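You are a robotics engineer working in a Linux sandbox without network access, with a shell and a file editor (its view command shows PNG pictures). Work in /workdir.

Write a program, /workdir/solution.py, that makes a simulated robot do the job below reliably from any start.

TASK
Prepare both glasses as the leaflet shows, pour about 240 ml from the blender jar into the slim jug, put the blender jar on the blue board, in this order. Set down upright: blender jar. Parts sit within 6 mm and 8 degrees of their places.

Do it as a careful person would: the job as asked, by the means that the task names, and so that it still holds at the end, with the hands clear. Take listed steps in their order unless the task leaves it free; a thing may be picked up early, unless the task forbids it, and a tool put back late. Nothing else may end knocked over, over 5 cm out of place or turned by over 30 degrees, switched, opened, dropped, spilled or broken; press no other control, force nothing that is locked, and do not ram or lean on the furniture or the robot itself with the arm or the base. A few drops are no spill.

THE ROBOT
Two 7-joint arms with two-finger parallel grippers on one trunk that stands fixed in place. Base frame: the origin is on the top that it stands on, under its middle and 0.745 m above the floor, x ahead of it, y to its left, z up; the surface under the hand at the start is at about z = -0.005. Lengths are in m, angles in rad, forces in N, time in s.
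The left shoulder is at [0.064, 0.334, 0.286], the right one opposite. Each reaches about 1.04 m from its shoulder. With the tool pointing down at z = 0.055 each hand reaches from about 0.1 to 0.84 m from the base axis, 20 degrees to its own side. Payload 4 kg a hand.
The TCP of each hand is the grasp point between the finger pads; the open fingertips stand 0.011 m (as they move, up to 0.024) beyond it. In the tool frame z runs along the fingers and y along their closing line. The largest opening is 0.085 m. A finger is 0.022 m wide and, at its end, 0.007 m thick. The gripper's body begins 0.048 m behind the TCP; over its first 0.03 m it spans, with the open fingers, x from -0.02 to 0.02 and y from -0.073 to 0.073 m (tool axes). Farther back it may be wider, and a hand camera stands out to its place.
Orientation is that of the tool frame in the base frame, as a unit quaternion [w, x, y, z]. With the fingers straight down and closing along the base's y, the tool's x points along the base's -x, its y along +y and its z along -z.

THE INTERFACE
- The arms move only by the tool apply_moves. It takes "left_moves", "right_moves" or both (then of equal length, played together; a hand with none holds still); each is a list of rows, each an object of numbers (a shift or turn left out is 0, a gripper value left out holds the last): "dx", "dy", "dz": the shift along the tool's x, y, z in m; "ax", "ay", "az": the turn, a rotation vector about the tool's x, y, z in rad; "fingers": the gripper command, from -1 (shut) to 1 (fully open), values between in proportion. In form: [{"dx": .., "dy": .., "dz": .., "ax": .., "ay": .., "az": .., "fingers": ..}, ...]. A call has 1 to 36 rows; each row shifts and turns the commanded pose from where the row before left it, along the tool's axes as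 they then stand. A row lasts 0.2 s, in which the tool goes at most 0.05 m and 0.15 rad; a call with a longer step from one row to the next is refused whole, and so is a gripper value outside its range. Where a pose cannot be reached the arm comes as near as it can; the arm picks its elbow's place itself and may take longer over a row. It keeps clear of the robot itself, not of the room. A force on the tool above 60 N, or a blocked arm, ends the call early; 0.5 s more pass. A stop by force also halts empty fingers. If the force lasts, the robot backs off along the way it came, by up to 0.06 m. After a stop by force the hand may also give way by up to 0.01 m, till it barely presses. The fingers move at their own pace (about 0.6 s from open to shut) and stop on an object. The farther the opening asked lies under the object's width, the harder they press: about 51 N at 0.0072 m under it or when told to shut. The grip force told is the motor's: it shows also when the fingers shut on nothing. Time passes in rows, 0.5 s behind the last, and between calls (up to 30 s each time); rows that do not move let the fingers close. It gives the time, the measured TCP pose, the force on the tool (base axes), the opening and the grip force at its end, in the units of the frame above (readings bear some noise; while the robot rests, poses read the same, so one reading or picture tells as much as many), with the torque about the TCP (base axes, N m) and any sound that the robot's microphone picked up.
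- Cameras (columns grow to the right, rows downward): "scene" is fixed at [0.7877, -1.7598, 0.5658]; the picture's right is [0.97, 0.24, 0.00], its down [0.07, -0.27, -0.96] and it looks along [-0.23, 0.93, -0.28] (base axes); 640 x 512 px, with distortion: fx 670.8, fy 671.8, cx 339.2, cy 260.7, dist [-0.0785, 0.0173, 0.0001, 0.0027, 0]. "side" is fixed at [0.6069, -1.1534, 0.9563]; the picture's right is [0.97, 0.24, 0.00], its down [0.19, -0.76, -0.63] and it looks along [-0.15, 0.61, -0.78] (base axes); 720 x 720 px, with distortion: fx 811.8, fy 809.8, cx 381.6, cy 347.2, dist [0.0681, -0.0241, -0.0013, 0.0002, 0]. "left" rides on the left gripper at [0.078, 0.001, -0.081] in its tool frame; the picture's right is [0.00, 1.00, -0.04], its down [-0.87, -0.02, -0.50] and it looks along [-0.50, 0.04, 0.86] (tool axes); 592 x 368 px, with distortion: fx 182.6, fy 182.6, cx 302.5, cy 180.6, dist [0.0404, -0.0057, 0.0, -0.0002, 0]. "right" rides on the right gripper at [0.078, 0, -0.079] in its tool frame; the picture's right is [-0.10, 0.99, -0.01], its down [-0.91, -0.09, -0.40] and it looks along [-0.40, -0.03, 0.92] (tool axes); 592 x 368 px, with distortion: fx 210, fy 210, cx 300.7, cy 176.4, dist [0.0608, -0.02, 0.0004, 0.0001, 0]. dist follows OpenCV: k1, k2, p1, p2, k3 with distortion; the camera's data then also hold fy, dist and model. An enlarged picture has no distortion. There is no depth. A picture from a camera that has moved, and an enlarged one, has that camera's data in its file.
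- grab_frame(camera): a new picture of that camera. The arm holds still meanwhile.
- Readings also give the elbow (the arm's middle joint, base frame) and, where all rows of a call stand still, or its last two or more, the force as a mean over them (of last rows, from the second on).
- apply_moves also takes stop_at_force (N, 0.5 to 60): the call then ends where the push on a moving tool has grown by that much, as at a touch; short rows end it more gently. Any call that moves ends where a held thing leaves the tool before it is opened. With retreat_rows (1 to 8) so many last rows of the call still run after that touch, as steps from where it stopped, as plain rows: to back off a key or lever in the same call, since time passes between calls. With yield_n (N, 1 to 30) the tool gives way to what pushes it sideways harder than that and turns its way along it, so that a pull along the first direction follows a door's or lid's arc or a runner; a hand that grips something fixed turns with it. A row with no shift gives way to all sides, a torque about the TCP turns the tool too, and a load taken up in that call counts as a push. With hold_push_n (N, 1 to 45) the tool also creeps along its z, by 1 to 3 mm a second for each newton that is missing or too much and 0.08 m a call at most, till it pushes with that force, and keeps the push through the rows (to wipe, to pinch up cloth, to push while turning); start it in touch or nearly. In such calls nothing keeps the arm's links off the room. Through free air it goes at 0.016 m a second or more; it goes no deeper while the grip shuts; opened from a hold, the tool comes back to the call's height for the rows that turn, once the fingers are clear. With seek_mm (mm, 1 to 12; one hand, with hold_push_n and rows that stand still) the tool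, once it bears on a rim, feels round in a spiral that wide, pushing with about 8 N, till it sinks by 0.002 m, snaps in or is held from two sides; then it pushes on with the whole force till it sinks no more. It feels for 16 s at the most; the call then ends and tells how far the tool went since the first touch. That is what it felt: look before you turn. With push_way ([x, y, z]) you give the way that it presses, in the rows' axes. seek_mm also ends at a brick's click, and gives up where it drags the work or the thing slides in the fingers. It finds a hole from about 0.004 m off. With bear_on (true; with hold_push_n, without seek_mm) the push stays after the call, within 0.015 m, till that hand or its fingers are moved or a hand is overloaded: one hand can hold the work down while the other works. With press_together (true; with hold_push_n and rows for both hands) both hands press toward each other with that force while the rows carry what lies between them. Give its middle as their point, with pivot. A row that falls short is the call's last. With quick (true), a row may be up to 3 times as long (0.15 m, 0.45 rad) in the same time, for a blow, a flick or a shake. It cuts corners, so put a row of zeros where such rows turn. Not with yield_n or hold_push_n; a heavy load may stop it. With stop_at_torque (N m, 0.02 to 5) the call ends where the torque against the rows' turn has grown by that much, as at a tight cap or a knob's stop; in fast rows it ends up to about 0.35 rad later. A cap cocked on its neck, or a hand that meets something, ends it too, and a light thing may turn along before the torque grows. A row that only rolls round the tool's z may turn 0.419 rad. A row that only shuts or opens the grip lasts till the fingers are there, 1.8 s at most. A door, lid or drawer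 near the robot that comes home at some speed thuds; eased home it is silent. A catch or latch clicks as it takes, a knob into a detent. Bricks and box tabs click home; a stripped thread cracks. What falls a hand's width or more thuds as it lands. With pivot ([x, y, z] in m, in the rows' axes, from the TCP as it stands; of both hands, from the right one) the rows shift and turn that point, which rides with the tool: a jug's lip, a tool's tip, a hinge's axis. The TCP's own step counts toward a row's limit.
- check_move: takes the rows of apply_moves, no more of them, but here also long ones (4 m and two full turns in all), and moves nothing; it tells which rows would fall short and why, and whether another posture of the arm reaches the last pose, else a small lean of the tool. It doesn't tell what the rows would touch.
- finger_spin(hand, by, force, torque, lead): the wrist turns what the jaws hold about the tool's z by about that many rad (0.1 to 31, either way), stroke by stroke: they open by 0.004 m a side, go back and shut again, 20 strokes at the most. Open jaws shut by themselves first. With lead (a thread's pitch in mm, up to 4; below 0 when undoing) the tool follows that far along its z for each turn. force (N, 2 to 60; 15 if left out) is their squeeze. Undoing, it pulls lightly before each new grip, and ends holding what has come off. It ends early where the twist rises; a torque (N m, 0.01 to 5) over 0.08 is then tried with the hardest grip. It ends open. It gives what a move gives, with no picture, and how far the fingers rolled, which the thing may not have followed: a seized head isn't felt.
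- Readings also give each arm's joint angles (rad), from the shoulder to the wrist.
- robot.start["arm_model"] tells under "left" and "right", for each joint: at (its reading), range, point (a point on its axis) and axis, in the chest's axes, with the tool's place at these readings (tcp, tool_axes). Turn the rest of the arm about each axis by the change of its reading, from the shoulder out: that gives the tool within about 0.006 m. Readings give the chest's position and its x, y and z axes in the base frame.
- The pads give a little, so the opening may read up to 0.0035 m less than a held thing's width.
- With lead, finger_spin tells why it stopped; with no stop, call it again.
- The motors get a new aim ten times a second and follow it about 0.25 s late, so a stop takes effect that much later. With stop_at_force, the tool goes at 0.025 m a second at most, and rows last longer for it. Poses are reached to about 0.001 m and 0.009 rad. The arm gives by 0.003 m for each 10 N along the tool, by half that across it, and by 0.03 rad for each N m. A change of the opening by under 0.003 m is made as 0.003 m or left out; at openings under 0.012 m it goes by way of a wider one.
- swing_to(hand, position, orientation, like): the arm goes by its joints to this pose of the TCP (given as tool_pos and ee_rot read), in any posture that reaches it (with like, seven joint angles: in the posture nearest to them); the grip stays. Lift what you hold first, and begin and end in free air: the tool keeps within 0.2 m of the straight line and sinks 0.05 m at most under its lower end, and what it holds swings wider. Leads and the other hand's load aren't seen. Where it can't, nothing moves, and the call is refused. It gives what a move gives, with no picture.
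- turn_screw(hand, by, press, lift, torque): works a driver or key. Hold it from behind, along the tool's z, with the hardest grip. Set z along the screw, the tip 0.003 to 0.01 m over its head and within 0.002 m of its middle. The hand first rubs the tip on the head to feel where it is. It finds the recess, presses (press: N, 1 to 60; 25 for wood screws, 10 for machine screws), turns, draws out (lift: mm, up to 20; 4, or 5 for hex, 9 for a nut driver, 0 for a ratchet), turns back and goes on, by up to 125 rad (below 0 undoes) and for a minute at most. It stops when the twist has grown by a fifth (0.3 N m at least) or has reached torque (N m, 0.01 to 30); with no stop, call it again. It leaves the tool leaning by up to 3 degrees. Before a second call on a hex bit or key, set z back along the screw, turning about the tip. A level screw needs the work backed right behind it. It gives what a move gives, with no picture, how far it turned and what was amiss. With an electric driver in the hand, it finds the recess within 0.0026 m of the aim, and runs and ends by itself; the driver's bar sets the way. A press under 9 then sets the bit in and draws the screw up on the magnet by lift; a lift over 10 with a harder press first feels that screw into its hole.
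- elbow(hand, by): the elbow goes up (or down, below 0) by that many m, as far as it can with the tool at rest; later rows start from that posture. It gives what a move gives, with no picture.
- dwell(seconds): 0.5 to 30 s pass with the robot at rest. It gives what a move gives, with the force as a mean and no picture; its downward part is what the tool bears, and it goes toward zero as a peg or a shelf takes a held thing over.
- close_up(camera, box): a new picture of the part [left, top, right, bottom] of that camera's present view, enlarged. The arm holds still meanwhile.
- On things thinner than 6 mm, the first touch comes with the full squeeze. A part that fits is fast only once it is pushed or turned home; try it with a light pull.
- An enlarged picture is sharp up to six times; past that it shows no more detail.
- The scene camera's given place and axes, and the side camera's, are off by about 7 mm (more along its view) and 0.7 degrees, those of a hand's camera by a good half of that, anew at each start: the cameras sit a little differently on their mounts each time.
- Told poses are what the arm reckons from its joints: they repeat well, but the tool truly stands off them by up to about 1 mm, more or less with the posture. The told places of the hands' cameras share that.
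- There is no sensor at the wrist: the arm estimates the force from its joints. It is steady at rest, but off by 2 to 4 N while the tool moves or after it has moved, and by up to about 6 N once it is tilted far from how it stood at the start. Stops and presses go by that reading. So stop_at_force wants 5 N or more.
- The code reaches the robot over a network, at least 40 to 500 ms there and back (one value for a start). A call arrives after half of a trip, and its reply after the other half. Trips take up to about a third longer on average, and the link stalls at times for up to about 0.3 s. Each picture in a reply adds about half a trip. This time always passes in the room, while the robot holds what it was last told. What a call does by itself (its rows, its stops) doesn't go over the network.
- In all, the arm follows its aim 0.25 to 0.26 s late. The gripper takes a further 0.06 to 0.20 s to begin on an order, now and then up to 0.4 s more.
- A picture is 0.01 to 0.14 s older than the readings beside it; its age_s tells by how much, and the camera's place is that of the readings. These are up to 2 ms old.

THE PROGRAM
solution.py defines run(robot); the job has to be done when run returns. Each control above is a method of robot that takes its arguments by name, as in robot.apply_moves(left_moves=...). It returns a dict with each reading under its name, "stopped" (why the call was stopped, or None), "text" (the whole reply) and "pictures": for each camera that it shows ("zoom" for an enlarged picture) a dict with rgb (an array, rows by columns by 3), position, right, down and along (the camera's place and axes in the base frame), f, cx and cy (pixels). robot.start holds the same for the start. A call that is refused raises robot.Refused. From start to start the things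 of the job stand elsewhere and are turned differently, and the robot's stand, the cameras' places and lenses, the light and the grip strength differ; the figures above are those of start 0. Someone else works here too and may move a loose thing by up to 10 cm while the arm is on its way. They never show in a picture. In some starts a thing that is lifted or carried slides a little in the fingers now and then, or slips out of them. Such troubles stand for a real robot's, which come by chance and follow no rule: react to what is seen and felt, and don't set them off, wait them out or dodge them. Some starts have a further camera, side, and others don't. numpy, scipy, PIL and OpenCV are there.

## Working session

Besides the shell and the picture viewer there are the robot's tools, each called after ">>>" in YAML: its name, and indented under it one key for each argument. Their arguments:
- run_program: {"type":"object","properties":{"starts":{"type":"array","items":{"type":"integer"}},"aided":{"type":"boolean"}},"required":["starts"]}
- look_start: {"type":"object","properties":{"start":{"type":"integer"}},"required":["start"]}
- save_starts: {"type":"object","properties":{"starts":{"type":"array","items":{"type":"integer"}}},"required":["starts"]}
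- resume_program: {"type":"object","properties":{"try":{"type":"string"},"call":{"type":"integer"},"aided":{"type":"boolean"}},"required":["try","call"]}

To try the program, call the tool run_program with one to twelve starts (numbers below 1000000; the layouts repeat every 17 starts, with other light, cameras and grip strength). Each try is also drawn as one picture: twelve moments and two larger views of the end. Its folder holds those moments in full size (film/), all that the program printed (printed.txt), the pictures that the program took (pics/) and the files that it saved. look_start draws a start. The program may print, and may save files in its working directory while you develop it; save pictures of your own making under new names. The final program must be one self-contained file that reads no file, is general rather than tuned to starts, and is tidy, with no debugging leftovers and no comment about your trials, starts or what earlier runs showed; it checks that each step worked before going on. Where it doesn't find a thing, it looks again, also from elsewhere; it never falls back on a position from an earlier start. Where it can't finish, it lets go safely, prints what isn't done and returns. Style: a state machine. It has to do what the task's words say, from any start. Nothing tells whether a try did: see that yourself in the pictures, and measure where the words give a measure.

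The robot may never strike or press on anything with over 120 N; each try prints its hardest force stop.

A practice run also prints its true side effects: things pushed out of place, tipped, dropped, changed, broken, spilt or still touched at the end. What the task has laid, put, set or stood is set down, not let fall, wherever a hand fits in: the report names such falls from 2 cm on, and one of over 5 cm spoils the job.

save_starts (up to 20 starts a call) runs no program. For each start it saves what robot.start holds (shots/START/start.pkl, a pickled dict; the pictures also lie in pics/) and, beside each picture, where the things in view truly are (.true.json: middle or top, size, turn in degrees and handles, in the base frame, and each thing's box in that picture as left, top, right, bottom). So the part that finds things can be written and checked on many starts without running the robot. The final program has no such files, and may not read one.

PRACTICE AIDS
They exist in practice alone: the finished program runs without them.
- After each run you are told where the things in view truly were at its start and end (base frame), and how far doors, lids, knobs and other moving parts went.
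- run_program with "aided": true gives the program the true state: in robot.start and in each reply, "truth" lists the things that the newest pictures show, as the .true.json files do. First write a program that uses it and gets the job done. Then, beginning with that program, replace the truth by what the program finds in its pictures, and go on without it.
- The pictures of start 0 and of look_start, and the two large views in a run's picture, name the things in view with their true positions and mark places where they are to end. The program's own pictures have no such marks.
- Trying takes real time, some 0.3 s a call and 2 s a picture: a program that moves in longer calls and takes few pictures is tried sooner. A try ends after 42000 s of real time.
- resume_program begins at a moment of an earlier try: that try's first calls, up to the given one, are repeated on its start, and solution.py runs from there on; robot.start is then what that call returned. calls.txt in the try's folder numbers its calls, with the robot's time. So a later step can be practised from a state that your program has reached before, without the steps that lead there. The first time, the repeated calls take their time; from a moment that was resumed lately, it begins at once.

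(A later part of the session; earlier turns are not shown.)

View /workdir/runs/028_start10/film.png

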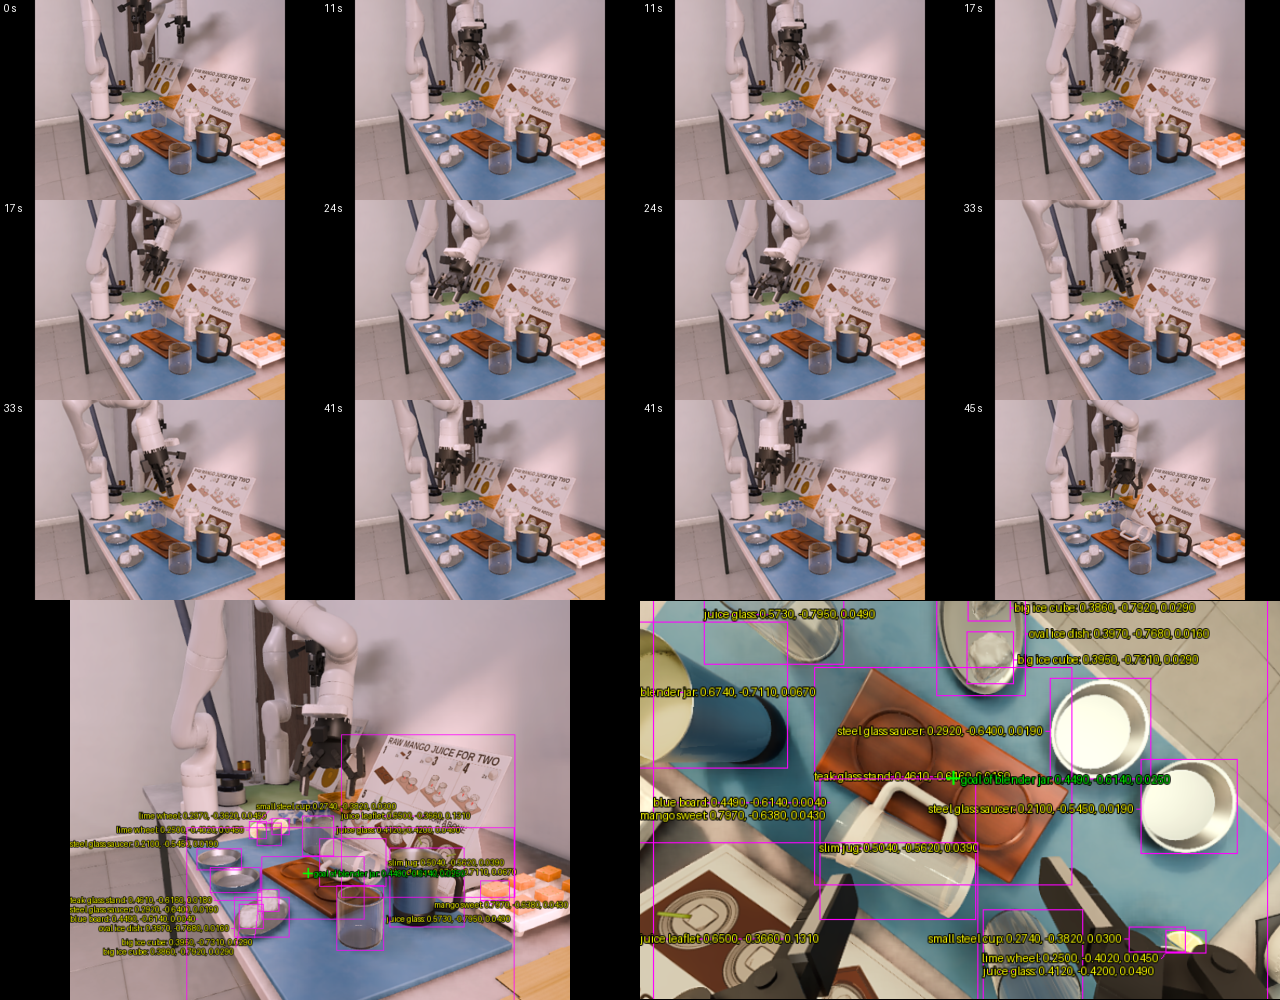

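```bash
cd /workdir && grep -H "MOVED" runs/*/printed.txt | grep -v sweet | cut -c6-190 | head -60; ls runs | wc -l; grep -l "^FIN" runs/*/printed.txt | wc -l
```

```text
012_start1/printed.txt:!!MOVED 112 214.4 big ice cube [0.46, -0.594, 0.133] 150.0 -> [0.452, -0.605, 0.035] 145.0 5 hand [ 0.2479 -0.3704  0.1138]
012_start1/printed.txt:!!MOVED 112 214.4 juice glass [0.467, -0.596, 0.155] -179.0 -> [0.462, -0.605, 0.056] 179.0 5 hand [ 0.2479 -0.3704  0.1138]
012_start1/printed.txt:!!MOVED 112 214.4 steel glass saucer [0.519, -0.621, 0.023] 140.0 -> [0.623, -0.619, 0.018] 118.0 12 hand [ 0.2479 -0.3704  0.1138]
014_start0/printed.txt:!!MOVED 6 22.2 big ice cube [0.431, -0.733, 0.026] 98.0 -> [0.413, -0.369, 0.027] -150.0 93 hand [ 0.4026 -0.371   0.1398]
014_start5/printed.txt:!!MOVED 6 20.3 big ice cube [0.39, -0.741, 0.025] -124.0 -> [0.373, -0.598, 0.021] -75.0 180 hand [ 0.3871 -0.6316  0.2064]
018_start0/printed.txt:!!MOVED 153 255.3 lime wheel [0.448, -0.484, 0.123] 104.0 -> [0.397, -0.43, 0.014] -160.0 96 hand [ 0.448  -0.4858  0.153 ]
026_start10/printed.txt:!!MOVED 26 69.2 teak glass stand [0.462, -0.615, 0.018] -40.0 -> [0.491, -0.625, 0.018] -40.0 0 hand [ 0.4702 -0.5668  0.197 ]
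026_start16/printed.txt:!!MOVED 199 499.0 slim jug [0.61, -0.545, 0.078] -176.0 -> [0.581, -0.551, 0.078] -176.0 0 hand [ 0.6405 -0.6417  0.2004]
026_start23/printed.txt:!!MOVED 444 1109.1 slim jug [0.598, -0.482, 0.071] -59.0 -> [0.587, -0.42, 0.071] -113.0 2 hand [ 0.5347 -0.4113  0.2554]
026_start23/printed.txt:!!MOVED 445 1113.9 slim jug [0.587, -0.42, 0.071] -113.0 -> [0.684, -0.468, 0.019] -131.0 89 hand [ 0.4857 -0.319   0.1795]
026_start23/printed.txt:!!MOVED 449 1119.8 blender jar [0.511, -0.336, 0.069] 133.0 -> [0.504, -0.331, 0.059] 134.0 0 hand [ 0.4678 -0.3027  0.1805]
027_start10/printed.txt:!!MOVED 21 56.3 slim jug [0.581, -0.565, 0.078] -90.0 -> [0.504, -0.562, 0.039] -129.0 89 hand [ 0.4696 -0.5676  0.1961]
027_start10/printed.txt:!!MOVED 64 159.1 slim jug [0.508, -0.56, 0.039] -127.0 -> [0.509, -0.552, 0.038] -126.0 89 hand [ 0.4827 -0.7059  0.0477]
027_start12/printed.txt:!!MOVED 34 87.6 steel glass saucer [0.217, -0.498, 0.018] 100.0 -> [0.279, -0.474, 0.018] 100.0 0 hand [ 0.2324 -0.5794  0.071 ]
57
20
```

```bash
cd /workdir && grep -H "^END [sgil]" runs/027_*/printed.txt runs/026_*/printed.txt runs/025_*/printed.txt runs/024_*/printed.txt | cut -c6-200; grep -v "strain\|carry" runs/027_start23/printed.txt | sed -n 1,150p | cut -c1-150
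```

```text
027_start10/printed.txt:END saucer true[-1.1 -0.5  0. ] y0 t0 true[ 0.3 -1.5  0. ] y0 t0
027_start10/printed.txt:END glass true[-2.4  1.  -0.5] y0 t0 true[-1.  -0.  -0.5] y0 t0
027_start10/printed.txt:END ice cube true[-5.4 -0.3  0. ] y-2 t0 true[-3.   2.3  0. ] y2 t0
027_start10/printed.txt:END lime wheel true[ 2.4  0.  -0.5] y-0 t0 true[-1.4  1.1 -0.5] y1 t0
027_start12/printed.txt:END saucer true[ 0.4  0.3 -0. ] y-0 t0 true[-0.6  1.1 -0. ] y-0 t0
027_start12/printed.txt:END glass true[-1.2  1.4 -0.5] y0 t0 true[-0.8  2.5 -0.5] y-0 t0
027_start12/printed.txt:END ice cube true[-0.1  3.1 -0. ] y0 t0 true[ 0.2  0.5 -0. ] y-1 t0
027_start12/printed.txt:END lime wheel true[ 2.  -0.3 -0.5] y0 t0 true[-0.3  4.7 -0.5] y0 t0
027_start23/printed.txt:END saucer true[ 0.8 -0.4  0. ] y0 t0 true[-0.6 -1.   0. ] y0 t0
027_start23/printed.txt:END glass true[ 3.6 -0.  -0.5] y0 t0 true[ 0.6  0.6 -0.5] y-0 t0
027_start23/printed.txt:END ice cube true[ 5.2 -1.3 -0. ] y-1 t0 true[ 3.  -1.3 -0. ] y0 t0
027_start23/printed.txt:END lime wheel true[-3.8 -1.5 -0.5] y0 t0 true[ 1.1 -1.7 -0.5] y0 t0
027_start26/printed.txt:END saucer true[-0.3 -0.4  0. ] y-0 t0 true[-0.4 -0.3  0. ] y-0 t0
027_start26/printed.txt:END glass true[-2.4  0.2 -0.5] y0 t0 true[-1.7 -1.8 -0.5] y-0 t0
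027_start26/printed.txt:END ice cube true[-2.3 -2.7  0. ] y0 t0 true[-3.3  1.   0. ] y0 t0
027_start26/printed.txt:END lime wheel true[ 1.9  0.9 -0.5] y0 t0 true[-2.3  1.3 -0.5] y0 t0
027_start7/printed.txt:END saucer true[-0.  -0.9 -1. ] y0 t0 true[-1.4  0.7 -1. ] y0 t0
027_start7/printed.txt:END glass true[ 1.4 -0.7 -0.5] y-0 t0 true[ 0.8  0.3 -0.5] y-0 t0
027_start7/printed.txt:END ice cube true[-1.2 -2.5 -1. ] y2 t0 true[ 2.8  1.3 -1. ] y2 t0
027_start7/printed.txt:END lime wheel true[-1.3 -0.4 -0.5] y0 t0 true[ 0.4  0.4 -0.5] y0 t0
027_start8/printed.txt:END saucer true[-0.4  0.9  0. ] y0 t0 true[-0.6  1.1  0. ] y-0 t0
027_start8/printed.txt:END glass true[-2.3  3.4 -0.5] y-0 t0 true[ 0.3  4.1 -0.5] y-0 t0
027_start8/printed.txt:END ice cube true[-2.3  3.4 -0. ] y0 t0 true[ 0.6  2.8 -0. ] y-1 t0
027_start8/printed.txt:END lime wheel true[ 3.8 -2.5 -0.5] y0 t0 true[ 2.3  3.6 -0.5] y0 t0
026_start10/printed.txt:END saucer true[-0.5 -0.2  0. ] y0 t0 true[-0.3 -0.4  0. ] y0 t0
026_start10/printed.txt:END glass true[-0.6 -1.6 -0.5] y0 t0 true[-1.1 -1.1 -0.5] y-0 t0
026_start10/printed.txt:END ice cube true[-2.1 -2.9  0. ] y3 t0 true[-0.5 -3.2  0. ] y-4 t0
026_start10/printed.txt:END lime wheel true[-0.2  1.7 -0.5] y-1 t0 true[-1.7 -1.4 -0.5] y-2 t0
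026_start16/printed.txt:END saucer true[-0.2 -1.1  0. ] y0 t0 true[-1.2 -0.4  0. ] y0 t0
026_start16/printed.txt:END glass true[-2.3 -0.4 -0.5] y-0 t0 true[ 0.2 -0.3 -0.5] y-0 t0
026_start16/printed.txt:END ice cube true[-3.1  0.3  0. ] y-2 t0 true[-2.6 -0.4  0. ] y1 t0
026_start16/printed.txt:END lime wheel true[ 1.   2.3 -0.5] y0 t0 true[-0.2 -1.9 -0.5] y0 t0
026_start23/printed.txt:END saucer true[ 0.8 -1.5  0. ] y-0 t0 true[ 0.2 -0.5  0. ] y0 t0
026_start23/printed.txt:END glass true[-0.4  1.9 -0.5] y0 t0 true[-1.4  0.7 -0.5] y0 t0
026_start23/printed.txt:END ice cube true[-1.6  0.3 -0. ] y1 t0 true[-1.8 -1.5 -0. ] y0 t0
026_start23/printed.txt:END lime wheel true[ 0.5 -1.7 -0.5] y-0 t0 true[-1.7  2.7 -0.5] y0 t0
026_start26/printed.txt:END saucer true[-0.4  1.   0. ] y0 t0 true[0.2 1.8 0. ] y-0 t0
026_start26/printed.txt:END glass true[ 0.3  1.7 -0.5] y0 t0 true[ 1.   1.2 -0.5] y0 t0
026_start26/printed.txt:END ice cube true[6.7 1.4 0. ] y13 t0 true[1.  1.2 0. ] y-4 t0
026_start26/printed.txt:END lime wheel true[ 1.7 -0.1 -0.5] y1 t0 true[ 1.8  1.5 -0.5] y0 t0
024_start15/printed.txt:END saucer true[1.2 1.1 0. ] y-0 t0 true[0.2 0.3 0. ] y0 t0
024_start15/printed.txt:END glass true[-2.3  3.2 -0.5] y0 t0 true[ 0.2  0.3 -0.5] y-0 t0
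024_start15/printed.txt:END ice cube true[-0.2  2.5 -0. ] y-2 t0 true[-0.5 -0.4 -0. ] y0 t0
024_start15/printed.txt:END lime wheel true[ 3.5 -3.3 -0.5] y-1 t0 true[ 0.5 -0.3 -0.5] y-1 t0
024_start6/printed.txt:END saucer true[ 0.8 -0.4  0. ] y0 t0 true[-0.6 -1.   0. ] y0 t0
024_start6/printed.txt:END glass true[-0.8  0.8 -0.5] y-0 t0 true[-1.8 -2.6 -0.5] y0 t0
024_start6/printed.txt:END ice cube true[ 1.6 -1.  -0. ] y-1 t0 true[ 0.4 -3.  -0. ] y0 t0
024_start6/printed.txt:END lime wheel true[ 0.5 -0.1 -0.5] y-1 t0 true[-3.7 -0.5 -0.5] y0 t0
SURVEY 1 t3 saucer0
   20 z0 0.0022 by -0.0048 [0.003]
   20 survey stand:1 blender jar:1 saucer:1 saucer:1 ice dish:3 glass:0 glass:1 slim jug:1 lime wheel:5 lime wheel:3 ice cube:4 ice cube:5
TOUCH 20 t41 saucer0
   24 fit stand 1.18 [-0.1  0.6] 0 true[-0.1  0.2  0.8] y0 t0
   26 short 12.3
   29 fit stand 0.55 [20.6  7.2] 0 true[24.   0.   0.8] y0 t0
   45 survey stand:0 blender jar:2 saucer:1 saucer:1 ice dish:4 glass:0 glass:1 slim jug:2 lime wheel:4 lime wheel:7 ice cube:5 ice cube:6
   49 fit stand 1.13 [0.2 0.1] -1 true[0.1 0.2 0.8] y-0 t0
touch: the stand is not felt where it is seen
RECOVER 49 t123 saucer0
SURVEY 51 t131 saucer0
   70 z0 0.0023 by -0.0047 [0.003]
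   70 survey stand:2 blender jar:1 saucer:1 saucer:1 ice dish:3 glass:0 glass:1 slim jug:1 lime wheel:6 lime wheel:4 ice cube:4 ice cube:5
TOUCH 70 t163 saucer0
   74 fit stand 1.12 [0.7 1.1] -0 true[ 0.4 -0.   0.7] y-0 t0
   76 short 8.1
   79 fit stand 1.16 [ 0.1 -0.1] 0 true[0.2 0.1 0.7] y-0 t0
   79 z0 0.0024 by 0.0001 [0.003]
   81 fit stand 1.11 [0.1 0.1] 0 true[ 0.2 -0.   0.6] y-0 t0
FETCH 81 t197 saucer0
   83 fit saucer 1.84 [ 0.3 -0.7] -0 true[-0.8  0.   0.6] y-0 t0
   85 fit saucer 0.90 [ 0.1 -1.1] 0 true[-0.6  0.5  0.6] y-0 t0
   87 grasp b37 s-90 f0 w 0.0043 71.1 F [ 0.9 -1.4  1.3] true[1.1 0.3 0.3] y-0 t0 j3 -0.0
PLACE 87 t210 saucer0
   90 short 3.0
   90 lower b37 s-90 f0 w 0.0043 71.4 F [ 0.5 -1.6  1.9] true[ 0.8 -0.4  0. ] y0 t0 j3 -0.0
   94 fit stand 1.12 [-0.3 -0.1] 0 true[0.4 0.1 0.6] y-0 t0
   94 fit saucer 1.75 [ 1.5 -0.7] -0 true[-0.9 -0.2  0.6] y-0 t0
   96 fit stand 1.15 [-0.1 -0. ] 0 true[0.5 0.2 0.6] y-0 t0
FETCH 96 t228 saucer1
   98 fit saucer 1.87 [ 0.7 -0.6] -0 true[-0.6 -0.8  0.6] y-0 t0
   100 fit saucer 0.94 [-0.1 -1. ] 0 true[0.7 0.2 0.6] y0 t0
   102 grasp b37 s-90 f0 w 0.0043 70.8 F [ 0.  -1.1  1. ] true[ 0.6 -0.7  0.1] y0 t0 j3 0.1
PLACE 102 t241 saucer1
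   105 lower b37 s-90 f0 w 0.0043 71.4 F [-0.6 -0.9  3.4] true[ 0.9  0.1 -0.1] y0 t0 j3 -0.0
   109 fit stand 1.11 [0.1 0.1] 0 true[0.4 0.1 0.6] y-0 t0
   109 fit saucer 1.71 [ 0.5 -0.6] 0 true[-0.6 -0.5  0.6] y-0 t0
   111 fit saucer 1.77 [ 1.7 -0.4] 0 true[-1.1 -0.6  0.6] y-0 t0
FETCH 111 t262 glass0
   113 fit glass 1.16 [ 0.1 -0. ] -0 true[-0.7 -1.1  0.1] y-0 t0
   115 fit glass 0.78 [0.8 0.9] 0 true[ 0.3 -0.3  0.1] y-0 t0
   117 grasp b-15 s0 f0 w 0.0724 73.8 F [0.2 0.6 1.4] true[ 1.2  0.1 -0.4] y-0 t0 j3 0.0
PLACE 117 t275 glass0
   120 short 9.1
   120 lower b-15 s0 f0 w 0.0716 68.8 F [0.5 0.9 1. ] true[ 2.8  0.9 -4.1] y-0 t3 j3 0.3
   124 fit saucer 0.74 [0.3 0.7] 0 true[ 0.9 -0.9  0.6] y-0 t0
   124 fit glass 1.33 [ 1.9 -0.2] 0 true[-0.4  0.1  0.1] y0 t0
   126 fit saucer 1.79 [ 0.6 -0.6] 0 true[-0.7 -0.5  0.6] y-0 t0
FETCH 126 t300 glass1
   128 fit glass 1.23 [0.2 0.2] -0 true[-0.2 -0.   0.1] y0 t0
   130 fit glass 0.92 [0.8 0.7] -0 true[-0.9 -0.5  0.1] y0 t0
   132 grasp b-15 s0 f0 w 0.0724 73.2 F [ 0.1 -0.7  0.8] true[ 0.2 -0.4  0.5] y-0 t0 j3 0.5
PLACE 132 t314 glass1
   135 short 2.4
   135 lower b-15 s0 f0 w 0.0724 73.1 F [ 0.6 -0.8  0.8] true[ 0.3 -0.2  0.6] y-0 t0 j3 0.4
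   139 fit saucer 0.75 [-0.6  0.3] 0 true[ 0.4 -1.4  0.6] y-0 t0
   139 fit glass 1.40 [ 1.8 -0. ] 0 true[-0.1  0.2  0.1] y-0 t0
   141 fit glass 1.36 [2.4 0.3] 0 true[-0.5  0.2  0.1] y0 t0
FETCH 141 t336 ice cube0
   143 fit ice cube 0.70 [ 3.  -3.5] 38 true[0.  0.8 0.6] y0 t0
   145 fit ice cube 0.84 [-0.1  0.2] 0 true[0.1 0.6 0.6] y0 t0
   147 grasp b-4 s0 f1 w 0.0331 72.8 F [-0.1 -0.1  1.4] true[0.1 0.1 0.7] y-1 t0 j3 0.1
PLACE 147 t350 ice cube0
   150 lower b-4 s0 f1 w 0.0331 72.8 F [-0.6  0.6 -0.3] true[0.6 0.3 0.3] y-0 t4 j3 0.3
   155 fit glass 1.33 [2.2 0.8] 0 true[-0.3 -0.2  0.1] y0 t0
   155 fit ice cube 1.00 [ 2.  -0.9] -0 true[-0.2  0.2  0.6] y-1 t0
   157 fit glass 1.40 [1.2 0.1] 0 true[-0.1  0.3  0.1] y-0 t0
FETCH 157 t376 ice cube1
   159 fit ice cube 0.83 [-2.8 -2.8] 118 true[-0.1  0.7  0.6] y-1 t0
   161 fit ice cube 0.62 [ 0.2 -0.7] 1 true[-0.3  1.3  0.6] y-2 t0
   163 grasp b-4 s0 f1 w 0.0331 72.8 F [-0.3 -0.8  0.8] true[-0.3 -0.   1.5] y-1 t0 j3 -0.1
PLACE 163 t388 ice cube1
   166 lower b-4 s0 f1 w 0.0331 72.8 F [-0.3  0.6  1. ] true[-0.5 -0.4  1.3] y0 t4 j3 0.5
   171 fit glass 1.34 [ 1.1 -0.3] 0 true[-0.7  0.   0.1] y-0 t0
   171 fit ice cube 1.01 [ 1.4 -1.4] 0 true[-0.5  0.2  0.6] y-0 t0
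   173 fit glass 1.32 [2.5 0.8] 0 true[-0.6 -0.2  0.1] y0 t0
FETCH 173 t415 lime wheel0
   175 fit lime wheel 1.69 [ 5.4 -2.1] 89 true[-0.1  0.3  1.1] y-0 t0
   177 fit lime wheel 1.46 [1.4 0.5] 1 true[-1.3 -0.7  1.1] y-1 t0
   179 grasp b-30 s0 f0 w 0.0059 73.5 F [-1.4  1.4  1.1] true[1.8 0.2 1.9] y-1 t1 j3 -0.1
PLACE 179 t428 lime wheel0
   183 slot_in b-30 s0 f0 w 0.0059 73.9 F [-0.7  1.3  1.8] true[ 1.9 -0.5  1.6] y0 t1 j3 -0.1
   187 fit glass 1.23 [ 4.6 -0.1] 0 true[-0.6  0.3  0.1] y0 t0
   187 fit lime wheel 1.32 [-0.6 -1. ] -1 true[0.6 1.2 0.1] y1 t0
   189 fit glass 1.36 [ 1.  -0.3] 0 true[-0.5  0.   0.1] y-0 t0
FETCH 189 t450 lime wheel1
   191 fit lime wheel 1.48 [3.7 0.9] 89 true[0.3 0.4 1.1] y-0 t0
   193 fit lime wheel 1.47 [-2.   0.5] 2 true[ 1.7 -0.9  1.1] y-2 t0
   195 grasp b-10 s0 f0 w 0.0059 73.7 F [-1.3  0.9  1.5] true[ 0.8 -0.   1.6] y-0 t1 j3 -0.4
PLACE 195 t464 lime wheel1
   199 slot_in b-10 s0 f0 w 0.0059 73.5 F [-1.  -0.6  4.7] true[ 1.1 -0.1  1.5] y0 t0 j3 -0.1
   205 fit glass 1.28 [ 1.6 -0.3] 0 true[-0.5  0.8  0.1] y-0 t0
   205 fit lime wheel 1.63 [ 0.8 -1.7] 0 true[-0.6  0.6  0.1] y-0 t0
   207 fit glass 1.26 [ 4.5 -0.2] 0 true[-0.5  0.4  0.1] y0 t0
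   207 fit ice cube 0.88 [ 1.4 -0.7] -0 true[-0.3 -0.1  0.6] y-1 t0
   209 fit glass 1.29 [1.7 0. ] 0 true[-0.6  0.5  0.1] y-0 t0
   209 fit ice cube 0.89 [ 1.6 -1.3] -0 true[ 0.2 -0.1  0.6] y0 t0
GAUGE 209 t494 
   211 fit blender jar 1.44 [-0.1  0.7] -79 true[-0.6 -0.3  0.1] y-0 t0
   213 fit blender jar 1.59 [-0.2 -0. ] -2 true[-0.4 -0.2  0.1] y2 t0
   217 fit blender jar 1.55 [0.5 0.2] 2 true[-1.  -0.4  0.1] y-3 t0
   217 level [0.09  1.679] 290 ml
TAKE_JAR 217 t511 
   221 fit slim jug 0.96 [ 0.4 -1.5] 3 true[0.6 0.6 0.6] y-0 t0
   223 fit blender jar 1.44 [-0.2 -0.2] -0 true[-0.4 -0.1  0.1] y-0 t0
   225 fit blender jar 0.32 [ 0.5 -2.1] 1 true[-0.8  2.1  0.1] y-2 t0
   227 fit blender jar 1.49 [ 0.3 -0. ] -0 true[-0.7 -0.1  0.1] y-0 t0
   230 grasp b-20 s0 f1 w 0.0128 75.1 F [ 0.4 -0.3  0.8] true[ 0.1 -0.5 -0.3] y-0 t0 j3 -0.1
TURN_JAR 230 t552 
TAKE_JAR 234 t568 
   236 fit slim jug 0.99 [ 0. -0.] 0 true[0.6 0.6 0.6] y-1 t0
   238 fit blender jar 1.42 [0.5 0.1] 0 true[-0.   0.1  0.1] y-0 t0
   240 fit blender jar 1.53 [0.2 0.8] -1 true[-0.2 -0.7  0.1] y0 t0
   242 grasp b30 s0 f0 w 0.0124 74.4 F [ 0.7 -1.9  0.8] true[-0.4 -0.1  0.6] y-0 t0 j3 -0.0
LIFT_JAR 242 t593 
   244 inhand 0.33 sag -1.4 [-2.3  0.   0.7] [(0, array([ 0.2, -0.3,  0.6]))]
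AIM_JAR 244 t596 
   248 inhand 0.29 sag 5.8 [10.2 -0.8 -5. ] [(6, array([-0.5,  0.4,  0.1]))]
   248 mouth 0.16 [1.2 1.2 0. ]
POUR 248 t612 
   248 tilts [290. 240.] [23.5 31.  38.  40.4 42.7 44.9 47.1 49.1 51.  52.9 54.7 56.3 57.9 59.5 61.  62.5 64.  65.6 67.2 68.9 70.7 72.5 74.4 75.2 75.2
   251 pour b34 s-0 f0 w 0.0124 74.5 F [-0.4 -0.5 -1.8] true[ 3.7  1.1 -8.2] y-0 t9 j3 0.4
PARK 251 t627 
   254 lower b34 s-0 f0 w 0.0124 74.8 F [-1.4  0.7  7.7] true[-1.6  0.7 -2.3] y-0 t0 j3 0.4
GAUGE 256 t645 
   258 fit blender jar 1.21 [-4.  -0.2] 0 true[1.3 1.3 0.1] y-0 t0
   260 fit blender jar 1.22 [1.  0.6] 1 true[0.3 0.8 0.1] y-1 t0
   262 fit blender jar 1.21 [0.6 0.2] 2 true[0.7 1.1 0.1] y-2 t0
   262 level [0.0318 1.554 ] 36 ml
   264 fit slim jug 0.75 [ 0.1 -0.3] 0 true[0.5 0.8 0.6] y-1 t0
   268 fit slim jug 0.86 [-1.3 -0.2] -1 true[1.7 1.1 0.6] y1 t0
   270 fit slim jug 0.90 [0.3 0.9] -2 true[ 0.1 -0.1  0.6] y1 t0
   270 level [0.1004 1.4346] 254 ml
WITHDRAW 270 t690 
Done; the jug holds about 254 ml.
END saucer true[ 0.8 -0.4  0. ] y0 t0 true[-0.6 -1.   0. ] y0 t0
END glass true[ 3.6 -0.  -0.5] y0 t0 true[ 0.6  0.6 -0.5] y-0 t0
END ice cube true[ 5.2 -1.3 -0. ] y-1 t0 true[ 3.  -1.3 -0. ] y0 t0
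END lime wheel true[-3.8 -1.5 -0.5] y0 t0 true[ 1.1 -1.7 -0.5] y0 t0
END [('jug', 0, 0.071), ('jar', 0, 0.059)]
FIN 271 697.7 79.796846982
                                                                                                                                                      
```

```bash
cd /workdir && for r in runs/027_* runs/026_* runs/024_*; do awk '/^FETCH.*lime/{f=1} /^FETCH.*(ice|glass|saucer)/{f=0} /^GAUGE/{f=0} /fit glass/{prev=g; g=$0; if(w){print "   before:",prev; print "   after: ",g; w=0}} f&&/ grasp /{print $0} f&&/slot_in/{print $0; w=1}' $r/printed.txt | sed 's/ w 0.*F/ F/; s/ j3.*//; s/fit glass//; s/  */ /g' | paste - - - - | sed 's/F \[[^]]*\]//g; s/\t/ | /g; s/before: [0-9]* [0-9.]*//; s/after: [0-9]* [0-9.]*//; s/\] 0 true[^|]*/]/g' ; done
```

```text
 180 grasp b-30 s0 f0  true[ 1.6 -0.3 0.5] y1 t1 |  190 slot_in b-30 s0 f0  true[ 2.3 -0.3 0.5] y-0 t0 |   [0.7 0.2]|   [-1.5 1.8]
 208 grasp b-20 s0 f0  true[-0.3 0.4 0. ] y0 t0 |  213 slot_in b-20 s0 f0  true[-0.4 0.4 -0.1] y0 t0 |   [ 0.6 -0.7]|   [ 0.6 -0.4]
 164 grasp b-30 s0 f0  true[1. 0.9 1. ] y1 t1 |  174 slot_in b-30 s0 f0  true[0.7 0.3 1.3] y-0 t0 |   [ 0.7 -0.5] -0 true[ 0.4 -0.4 0.3] y-0 t0 |   [0.1 0.4] -0 true[-0.6 -0.1 0.3] y0 t0
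 188 grasp b-15 s0 f0  true[ 2. 0.9 -1. ] y0 t1 |  198 slot_in b-15 s0 f0  true[ 2. 1. -0.3] y-0 t0 |   [-1. -0.] -0 true[0.3 0.2 0.3] y-0 t0 |   [-0.6 0.4] -0 true[0.5 0.6 0.3] y-0 t0
 179 grasp b-30 s0 f0  true[1.8 0.2 1.9] y-1 t1 |  183 slot_in b-30 s0 f0  true[ 1.9 -0.5 1.6] y0 t1 |   [2.5 0.8]|   [ 4.6 -0.1]
 195 grasp b-10 s0 f0  true[ 0.8 -0. 1.6] y-0 t1 |  199 slot_in b-10 s0 f0  true[ 1.1 -0.1 1.5] y0 t0 |   [ 1. -0.3]|   [ 1.6 -0.3]
 131 grasp b-30 s0 f0  true[0.1 0.4 1. ] y-0 t0 |  135 slot_in b-30 s0 f0  true[ 0.2 -0.4 0.6] y-0 t0 |   [ 0.6 -0.5] -0 true[ 0.2 0.3 -0.2] y0 t0 |   [-1.7 0.5] -0 true[ 0.4 -0.2 -0.2] y0 t0
 147 grasp b10 s0 f0  true[ 0.4 -0.3 0.5] y0 t0 |  151 slot_in b10 s0 f0  true[-0.2 -0.3 0.2] y1 t0 |   [ 0.4 -1.2] -0 true[ 0.3 0.4 -0.2] y-0 t0 |   [-1.2 -2. ] -0 true[ 0.6 -0.4 -0.2] y-0 t0
 165 grasp b-25 s0 f0  true[0.8 1.2 1.5] y0 t1 |  169 slot_in b-25 s0 f0  true[1.8 0.1 1.3] y-0 t0 |   [ 0.5 -0.7] -0 true[ 1.6 -0.1 1.2] y-0 t0 |   [ 0.8 -1. ] -0 true[1.2 0.3 1.2] y-0 t0
 185 grasp b10 s0 f0  true[ 0.2 -0.7 -0.1] y1 t1 |  189 slot_in b10 s0 f0  true[-0.2 0.7 0. ] y-0 t0 |   [1.1 0.5] -0 true[ 0.4 -0.7 1.2] y-0 t0 |   [1. 0.6] -0 true[ 0.5 -0.7 1.2] y-0 t0
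 133 grasp b-30 s0 f0  true[ 4.8 -0.2 6.2] y0 t1 |  143 slot_in b-30 s0 f0  true[4.5 0.8 5.1] y-0 t1 |   [-0.4 1.8] -0 true[-1.7 -0.4 0.7] y0 t0 |   [-2.8 2.8] -0 true[-0.9 -0.3 0.7] y0 t0
 159 grasp b-15 s0 f0  true[ 0.3 -0.1 3.5] y-0 t0 |  163 slot_in b-15 s0 f0  true[-0.7 -0.9 3.3] y-0 t0 |   [-1.6 1.7] -0 true[-1.5 0.2 0.7] y-0 t0 |   [0.1 2.7] -0 true[-1.2 0.3 0.7] y0 t0
 200 grasp b-30 s0 f0  true[-1. 0.2 0.2] y1 t0 |  204 slot_in b-30 s0 f0  true[-1. 0.8 0.3] y0 t0 |   [-1. -2.4] -0 true[ 0.4 -0. -0.2] y-0 t0 |   [-1.2 -2.1] -0 true[ 0.6 -0.4 -0.2] y-0 t0
 220 grasp b-20 s0 f0  true[-0.4 0.4 -0.7] y1 t1 |  225 slot_in b-20 s0 f0  true[-0.2 0.2 -1.4] y-0 t0 |   [-1.2 1.6] -0 true[ 0.2 -0.3 -0.2] y0 t0 |   [-2.3 0.9] -0 true[ 0.4 -0.3 -0.2] y0 t0
 153 grasp b-30 s0 f0  true[ 1.6 -0. -0. ] y-0 t0 |  157 slot_in b-30 s0 f0  true[1.9 0.2 0.2] y-0 t0 |   [0.5 0.9]|   [-1.5 0.7]
 167 grasp b-10 s0 f0  true[ 0.4 0.2 -0.1] y-0 t1 |  171 slot_in b-10 s0 f0  true[0.9 0.4 0.2] y-0 t1 |   [-1.5 0.7]|   [-0.9 0.3]
 184 grasp b15 s0 f0  true[0.7 0.3 0.2] y-0 t1 |  188 slot_in b15 s0 f0  true[0.7 0.6 0.5] y0 t0 |   [ 0.5 -0.1]|   [0.7 0.1]
 182 grasp b-30 s0 f0  true[ 1.5 -0.5 0.4] y-0 t1 |  192 slot_in b-30 s0 f0  true[1.1 0.3 0.4] y-0 t0 |   [1.3 0.2] -0 true[-0.4 0.2 0. ] y0 t0 |   [0.2 1.6] -0 true[-1. -0.1 0. ] y-0 t0
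 204 grasp b-15 s0 f0  true[2.2 0.6 1.2] y0 t1 |  208 slot_in b-15 s0 f0  true[2.9 0.3 0.7] y0 t0 |   [0.5 0.5] -0 true[-0.9 -0.1 0. ] y-0 t0 |   [-0.7 -0.4] -0 true[-1. 0.6 0. ] y-0 t0
 240 grasp b-30 s0 f0  true[-0.3 -0.1 -4.5] y1 t1 |  244 slot_in b-30 s0 f0  true[-0.3 0.4 -7.8] y0 t3 |   [ 0.3 -0.7] -0 true[ 0.6 0.3 -3.9] y-0 t0 |   [-1.5 0.4] -0 true[ 1.7 -0.1 -3.9] y-0 t0
 258 grasp b-25 s0 f0  true[ 0.7 0.3 -3.4] y-1 t1 |  263 slot_in b-25 s0 f0  true[ 1.3 -0.2 -3.4] y-0 t1 |   [-1.1 -0.4] -0 true[ 0.5 -0.4 -3.9] y0 t0 |   [-0.1 0.2] -0 true[ 0.9 -1. -3.9] y0 t0
 144 grasp b-30 s0 f0  true[2. 0.6 1.8] y-0 t1 |  154 slot_in b-30 s0 f0  true[1.9 1. 1.4] y-0 t0 |   [0.6 1.7] -0 true[-0.4 -0.9 0.5] y-0 t0 |   [-1.2 2.2] -0 true[ 0.1 -1.4 0.5] y0 t0
 167 grasp b10 s0 f0  true[-2.9 -1. -0.3] y1 t1 |  174 slot_in b10 s0 f0  true[-2.7 1.2 -0.4] y0 t0 |   [0.2 0.2] -0 true[ 0.5 -0.9 0.5] y-0 t0 |   [-0.2 -0.1] -0 true[ 0.2 -1.3 0.5] y-0 t0
 184 grasp b0 s0 f0  true[0.3 1.6 0.1] y0 t0 |  188 slot_in b0 s0 f0  true[0. 1. 0.4] y-0 t0 |   [-0.2 -0.1] -0 true[ 0.2 -1.3 0.5] y-0 t0 |   [0.1 0.4] -0 true[ 0.6 -1.1 0.5] y-0 t0
 126 grasp b-30 s0 f0  true[ 0.4 -0.5 2.5] y0 t0 |  130 slot_in b-30 s0 f0  true[0.6 0.4 2.4] y-0 t0 |   [ 1.9 -0.2] -0 true[-1.5 0.1 0.2] y0 t0 |   [0.2 0.4] -0 true[-1.4 0.7 0.2] y0 t0
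 142 grasp b-15 s0 f0  true[1.3 0.2 2. ] y1 t1 |  146 slot_in b-15 s0 f0  true[ 1.2 -0.4 1.4] y1 t0 |   [-0.2 -1.4] -0 true[-1.4 1. 0.2] y-0 t0 |   [-1.5 -2.2] -0 true[-0.7 1. 0.2] y-0 t0
```

```bash
cd /workdir && awk '/^FETCH.*lime/{f=1} /^GAUGE/{f=0} f' runs/027_start8/printed.txt | cut -c1-130; echo; grep -B1 " grasp " runs/02[4-7]_*/printed.txt | grep -A1 short | cut -c6-150
```

```text
FETCH 125 t312 lime wheel0
   127 fit lime wheel 1.52 [18.  -6.2] -90 true[-0.2  2.3  3.7] y-0 t0
   129 fit lime wheel 1.80 [0.1 1.4] -1 true[-0.3  0.9  3.7] y0 t0
   129 strain 1.16
   131 fit lime wheel 1.07 [ 4.9 -1.2] -1 true[-4.5  0.2  3.7] y1 t0
   133 grasp b-30 s0 f0 w 0.0061 36.4 F [0.9 1.1 1.1] true[ 4.8 -0.2  6.2] y0 t1 j3 -0.3
PLACE 133 t329 lime wheel0
   135 carry b-30 s0 f0 w 0.0061 36.3 F [ 1.2  0.9 -0.3] true[5.4 1.  5.8] y-0 t1 j3 0.1
   137 short 21.0
   140 short 21.0
   143 slot_in b-30 s0 f0 w 0.0061 36.9 F [-0.5 -0.4  0.1] true[4.5 0.8 5.1] y-0 t1 j3 0.1
   149 fit glass 1.18 [-2.8  2.8] -0 true[-0.9 -0.3  0.7] y0 t0
   149 fit lime wheel 1.27 [-0.2 -1.5] -1 true[1.  1.5 0.7] y1 t0
   151 fit glass 1.36 [-1.6  1.7] -0 true[-1.5  0.2  0.7] y-0 t0
FETCH 151 t371 lime wheel1
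   153 fit lime wheel 1.10 [ 20.7 -14.1] 85 true[13.6  2.6  3.7] y2 t0
   155 fit lime wheel 1.77 [14.1  2. ] 2 true[-0.4  0.6  3.7] y-0 t0
   155 strain 1.21
   157 fit lime wheel 1.55 [-2.8 -0.4] -1 true[ 3.2 -0.1  3.7] y1 t0
   159 grasp b-15 s0 f0 w 0.0061 36.2 F [ 1.8 -0.1  1.4] true[ 0.3 -0.1  3.5] y-0 t0 j3 -0.1
PLACE 159 t390 lime wheel1
   161 carry b-15 s0 f0 w 0.0061 36.5 F [0.5 0.4 0.8] true[ 0.  -1.   3.8] y-0 t0 j3 0.1
   163 slot_in b-15 s0 f0 w 0.0061 36.0 F [-0.1  0.6  1.2] true[-0.7 -0.9  3.3] y-0 t0 j3 0.1
   167 fit glass 1.20 [0.1 2.7] -0 true[-1.2  0.3  0.7] y0 t0
   167 fit lime wheel 1.78 [-0.   0.9] 1 true[-1.   0.2  0.7] y-1 t0
   169 fit glass 1.19 [-2.6  2.7] -0 true[-1.1 -0.1  0.7] y0 t0
   169 fit ice cube 0.85 [ 0.2 -0.2] -0 true[-1.4  0.1  1.2] y0 t0
   171 fit glass 1.21 [0.2 2.8] -0 true[-1.3  0.2  0.7] y0 t0
   171 fit ice cube 0.92 [-0.1 -0.8] -2 true[-0.9 -0.5  1.2] y1 t0
```

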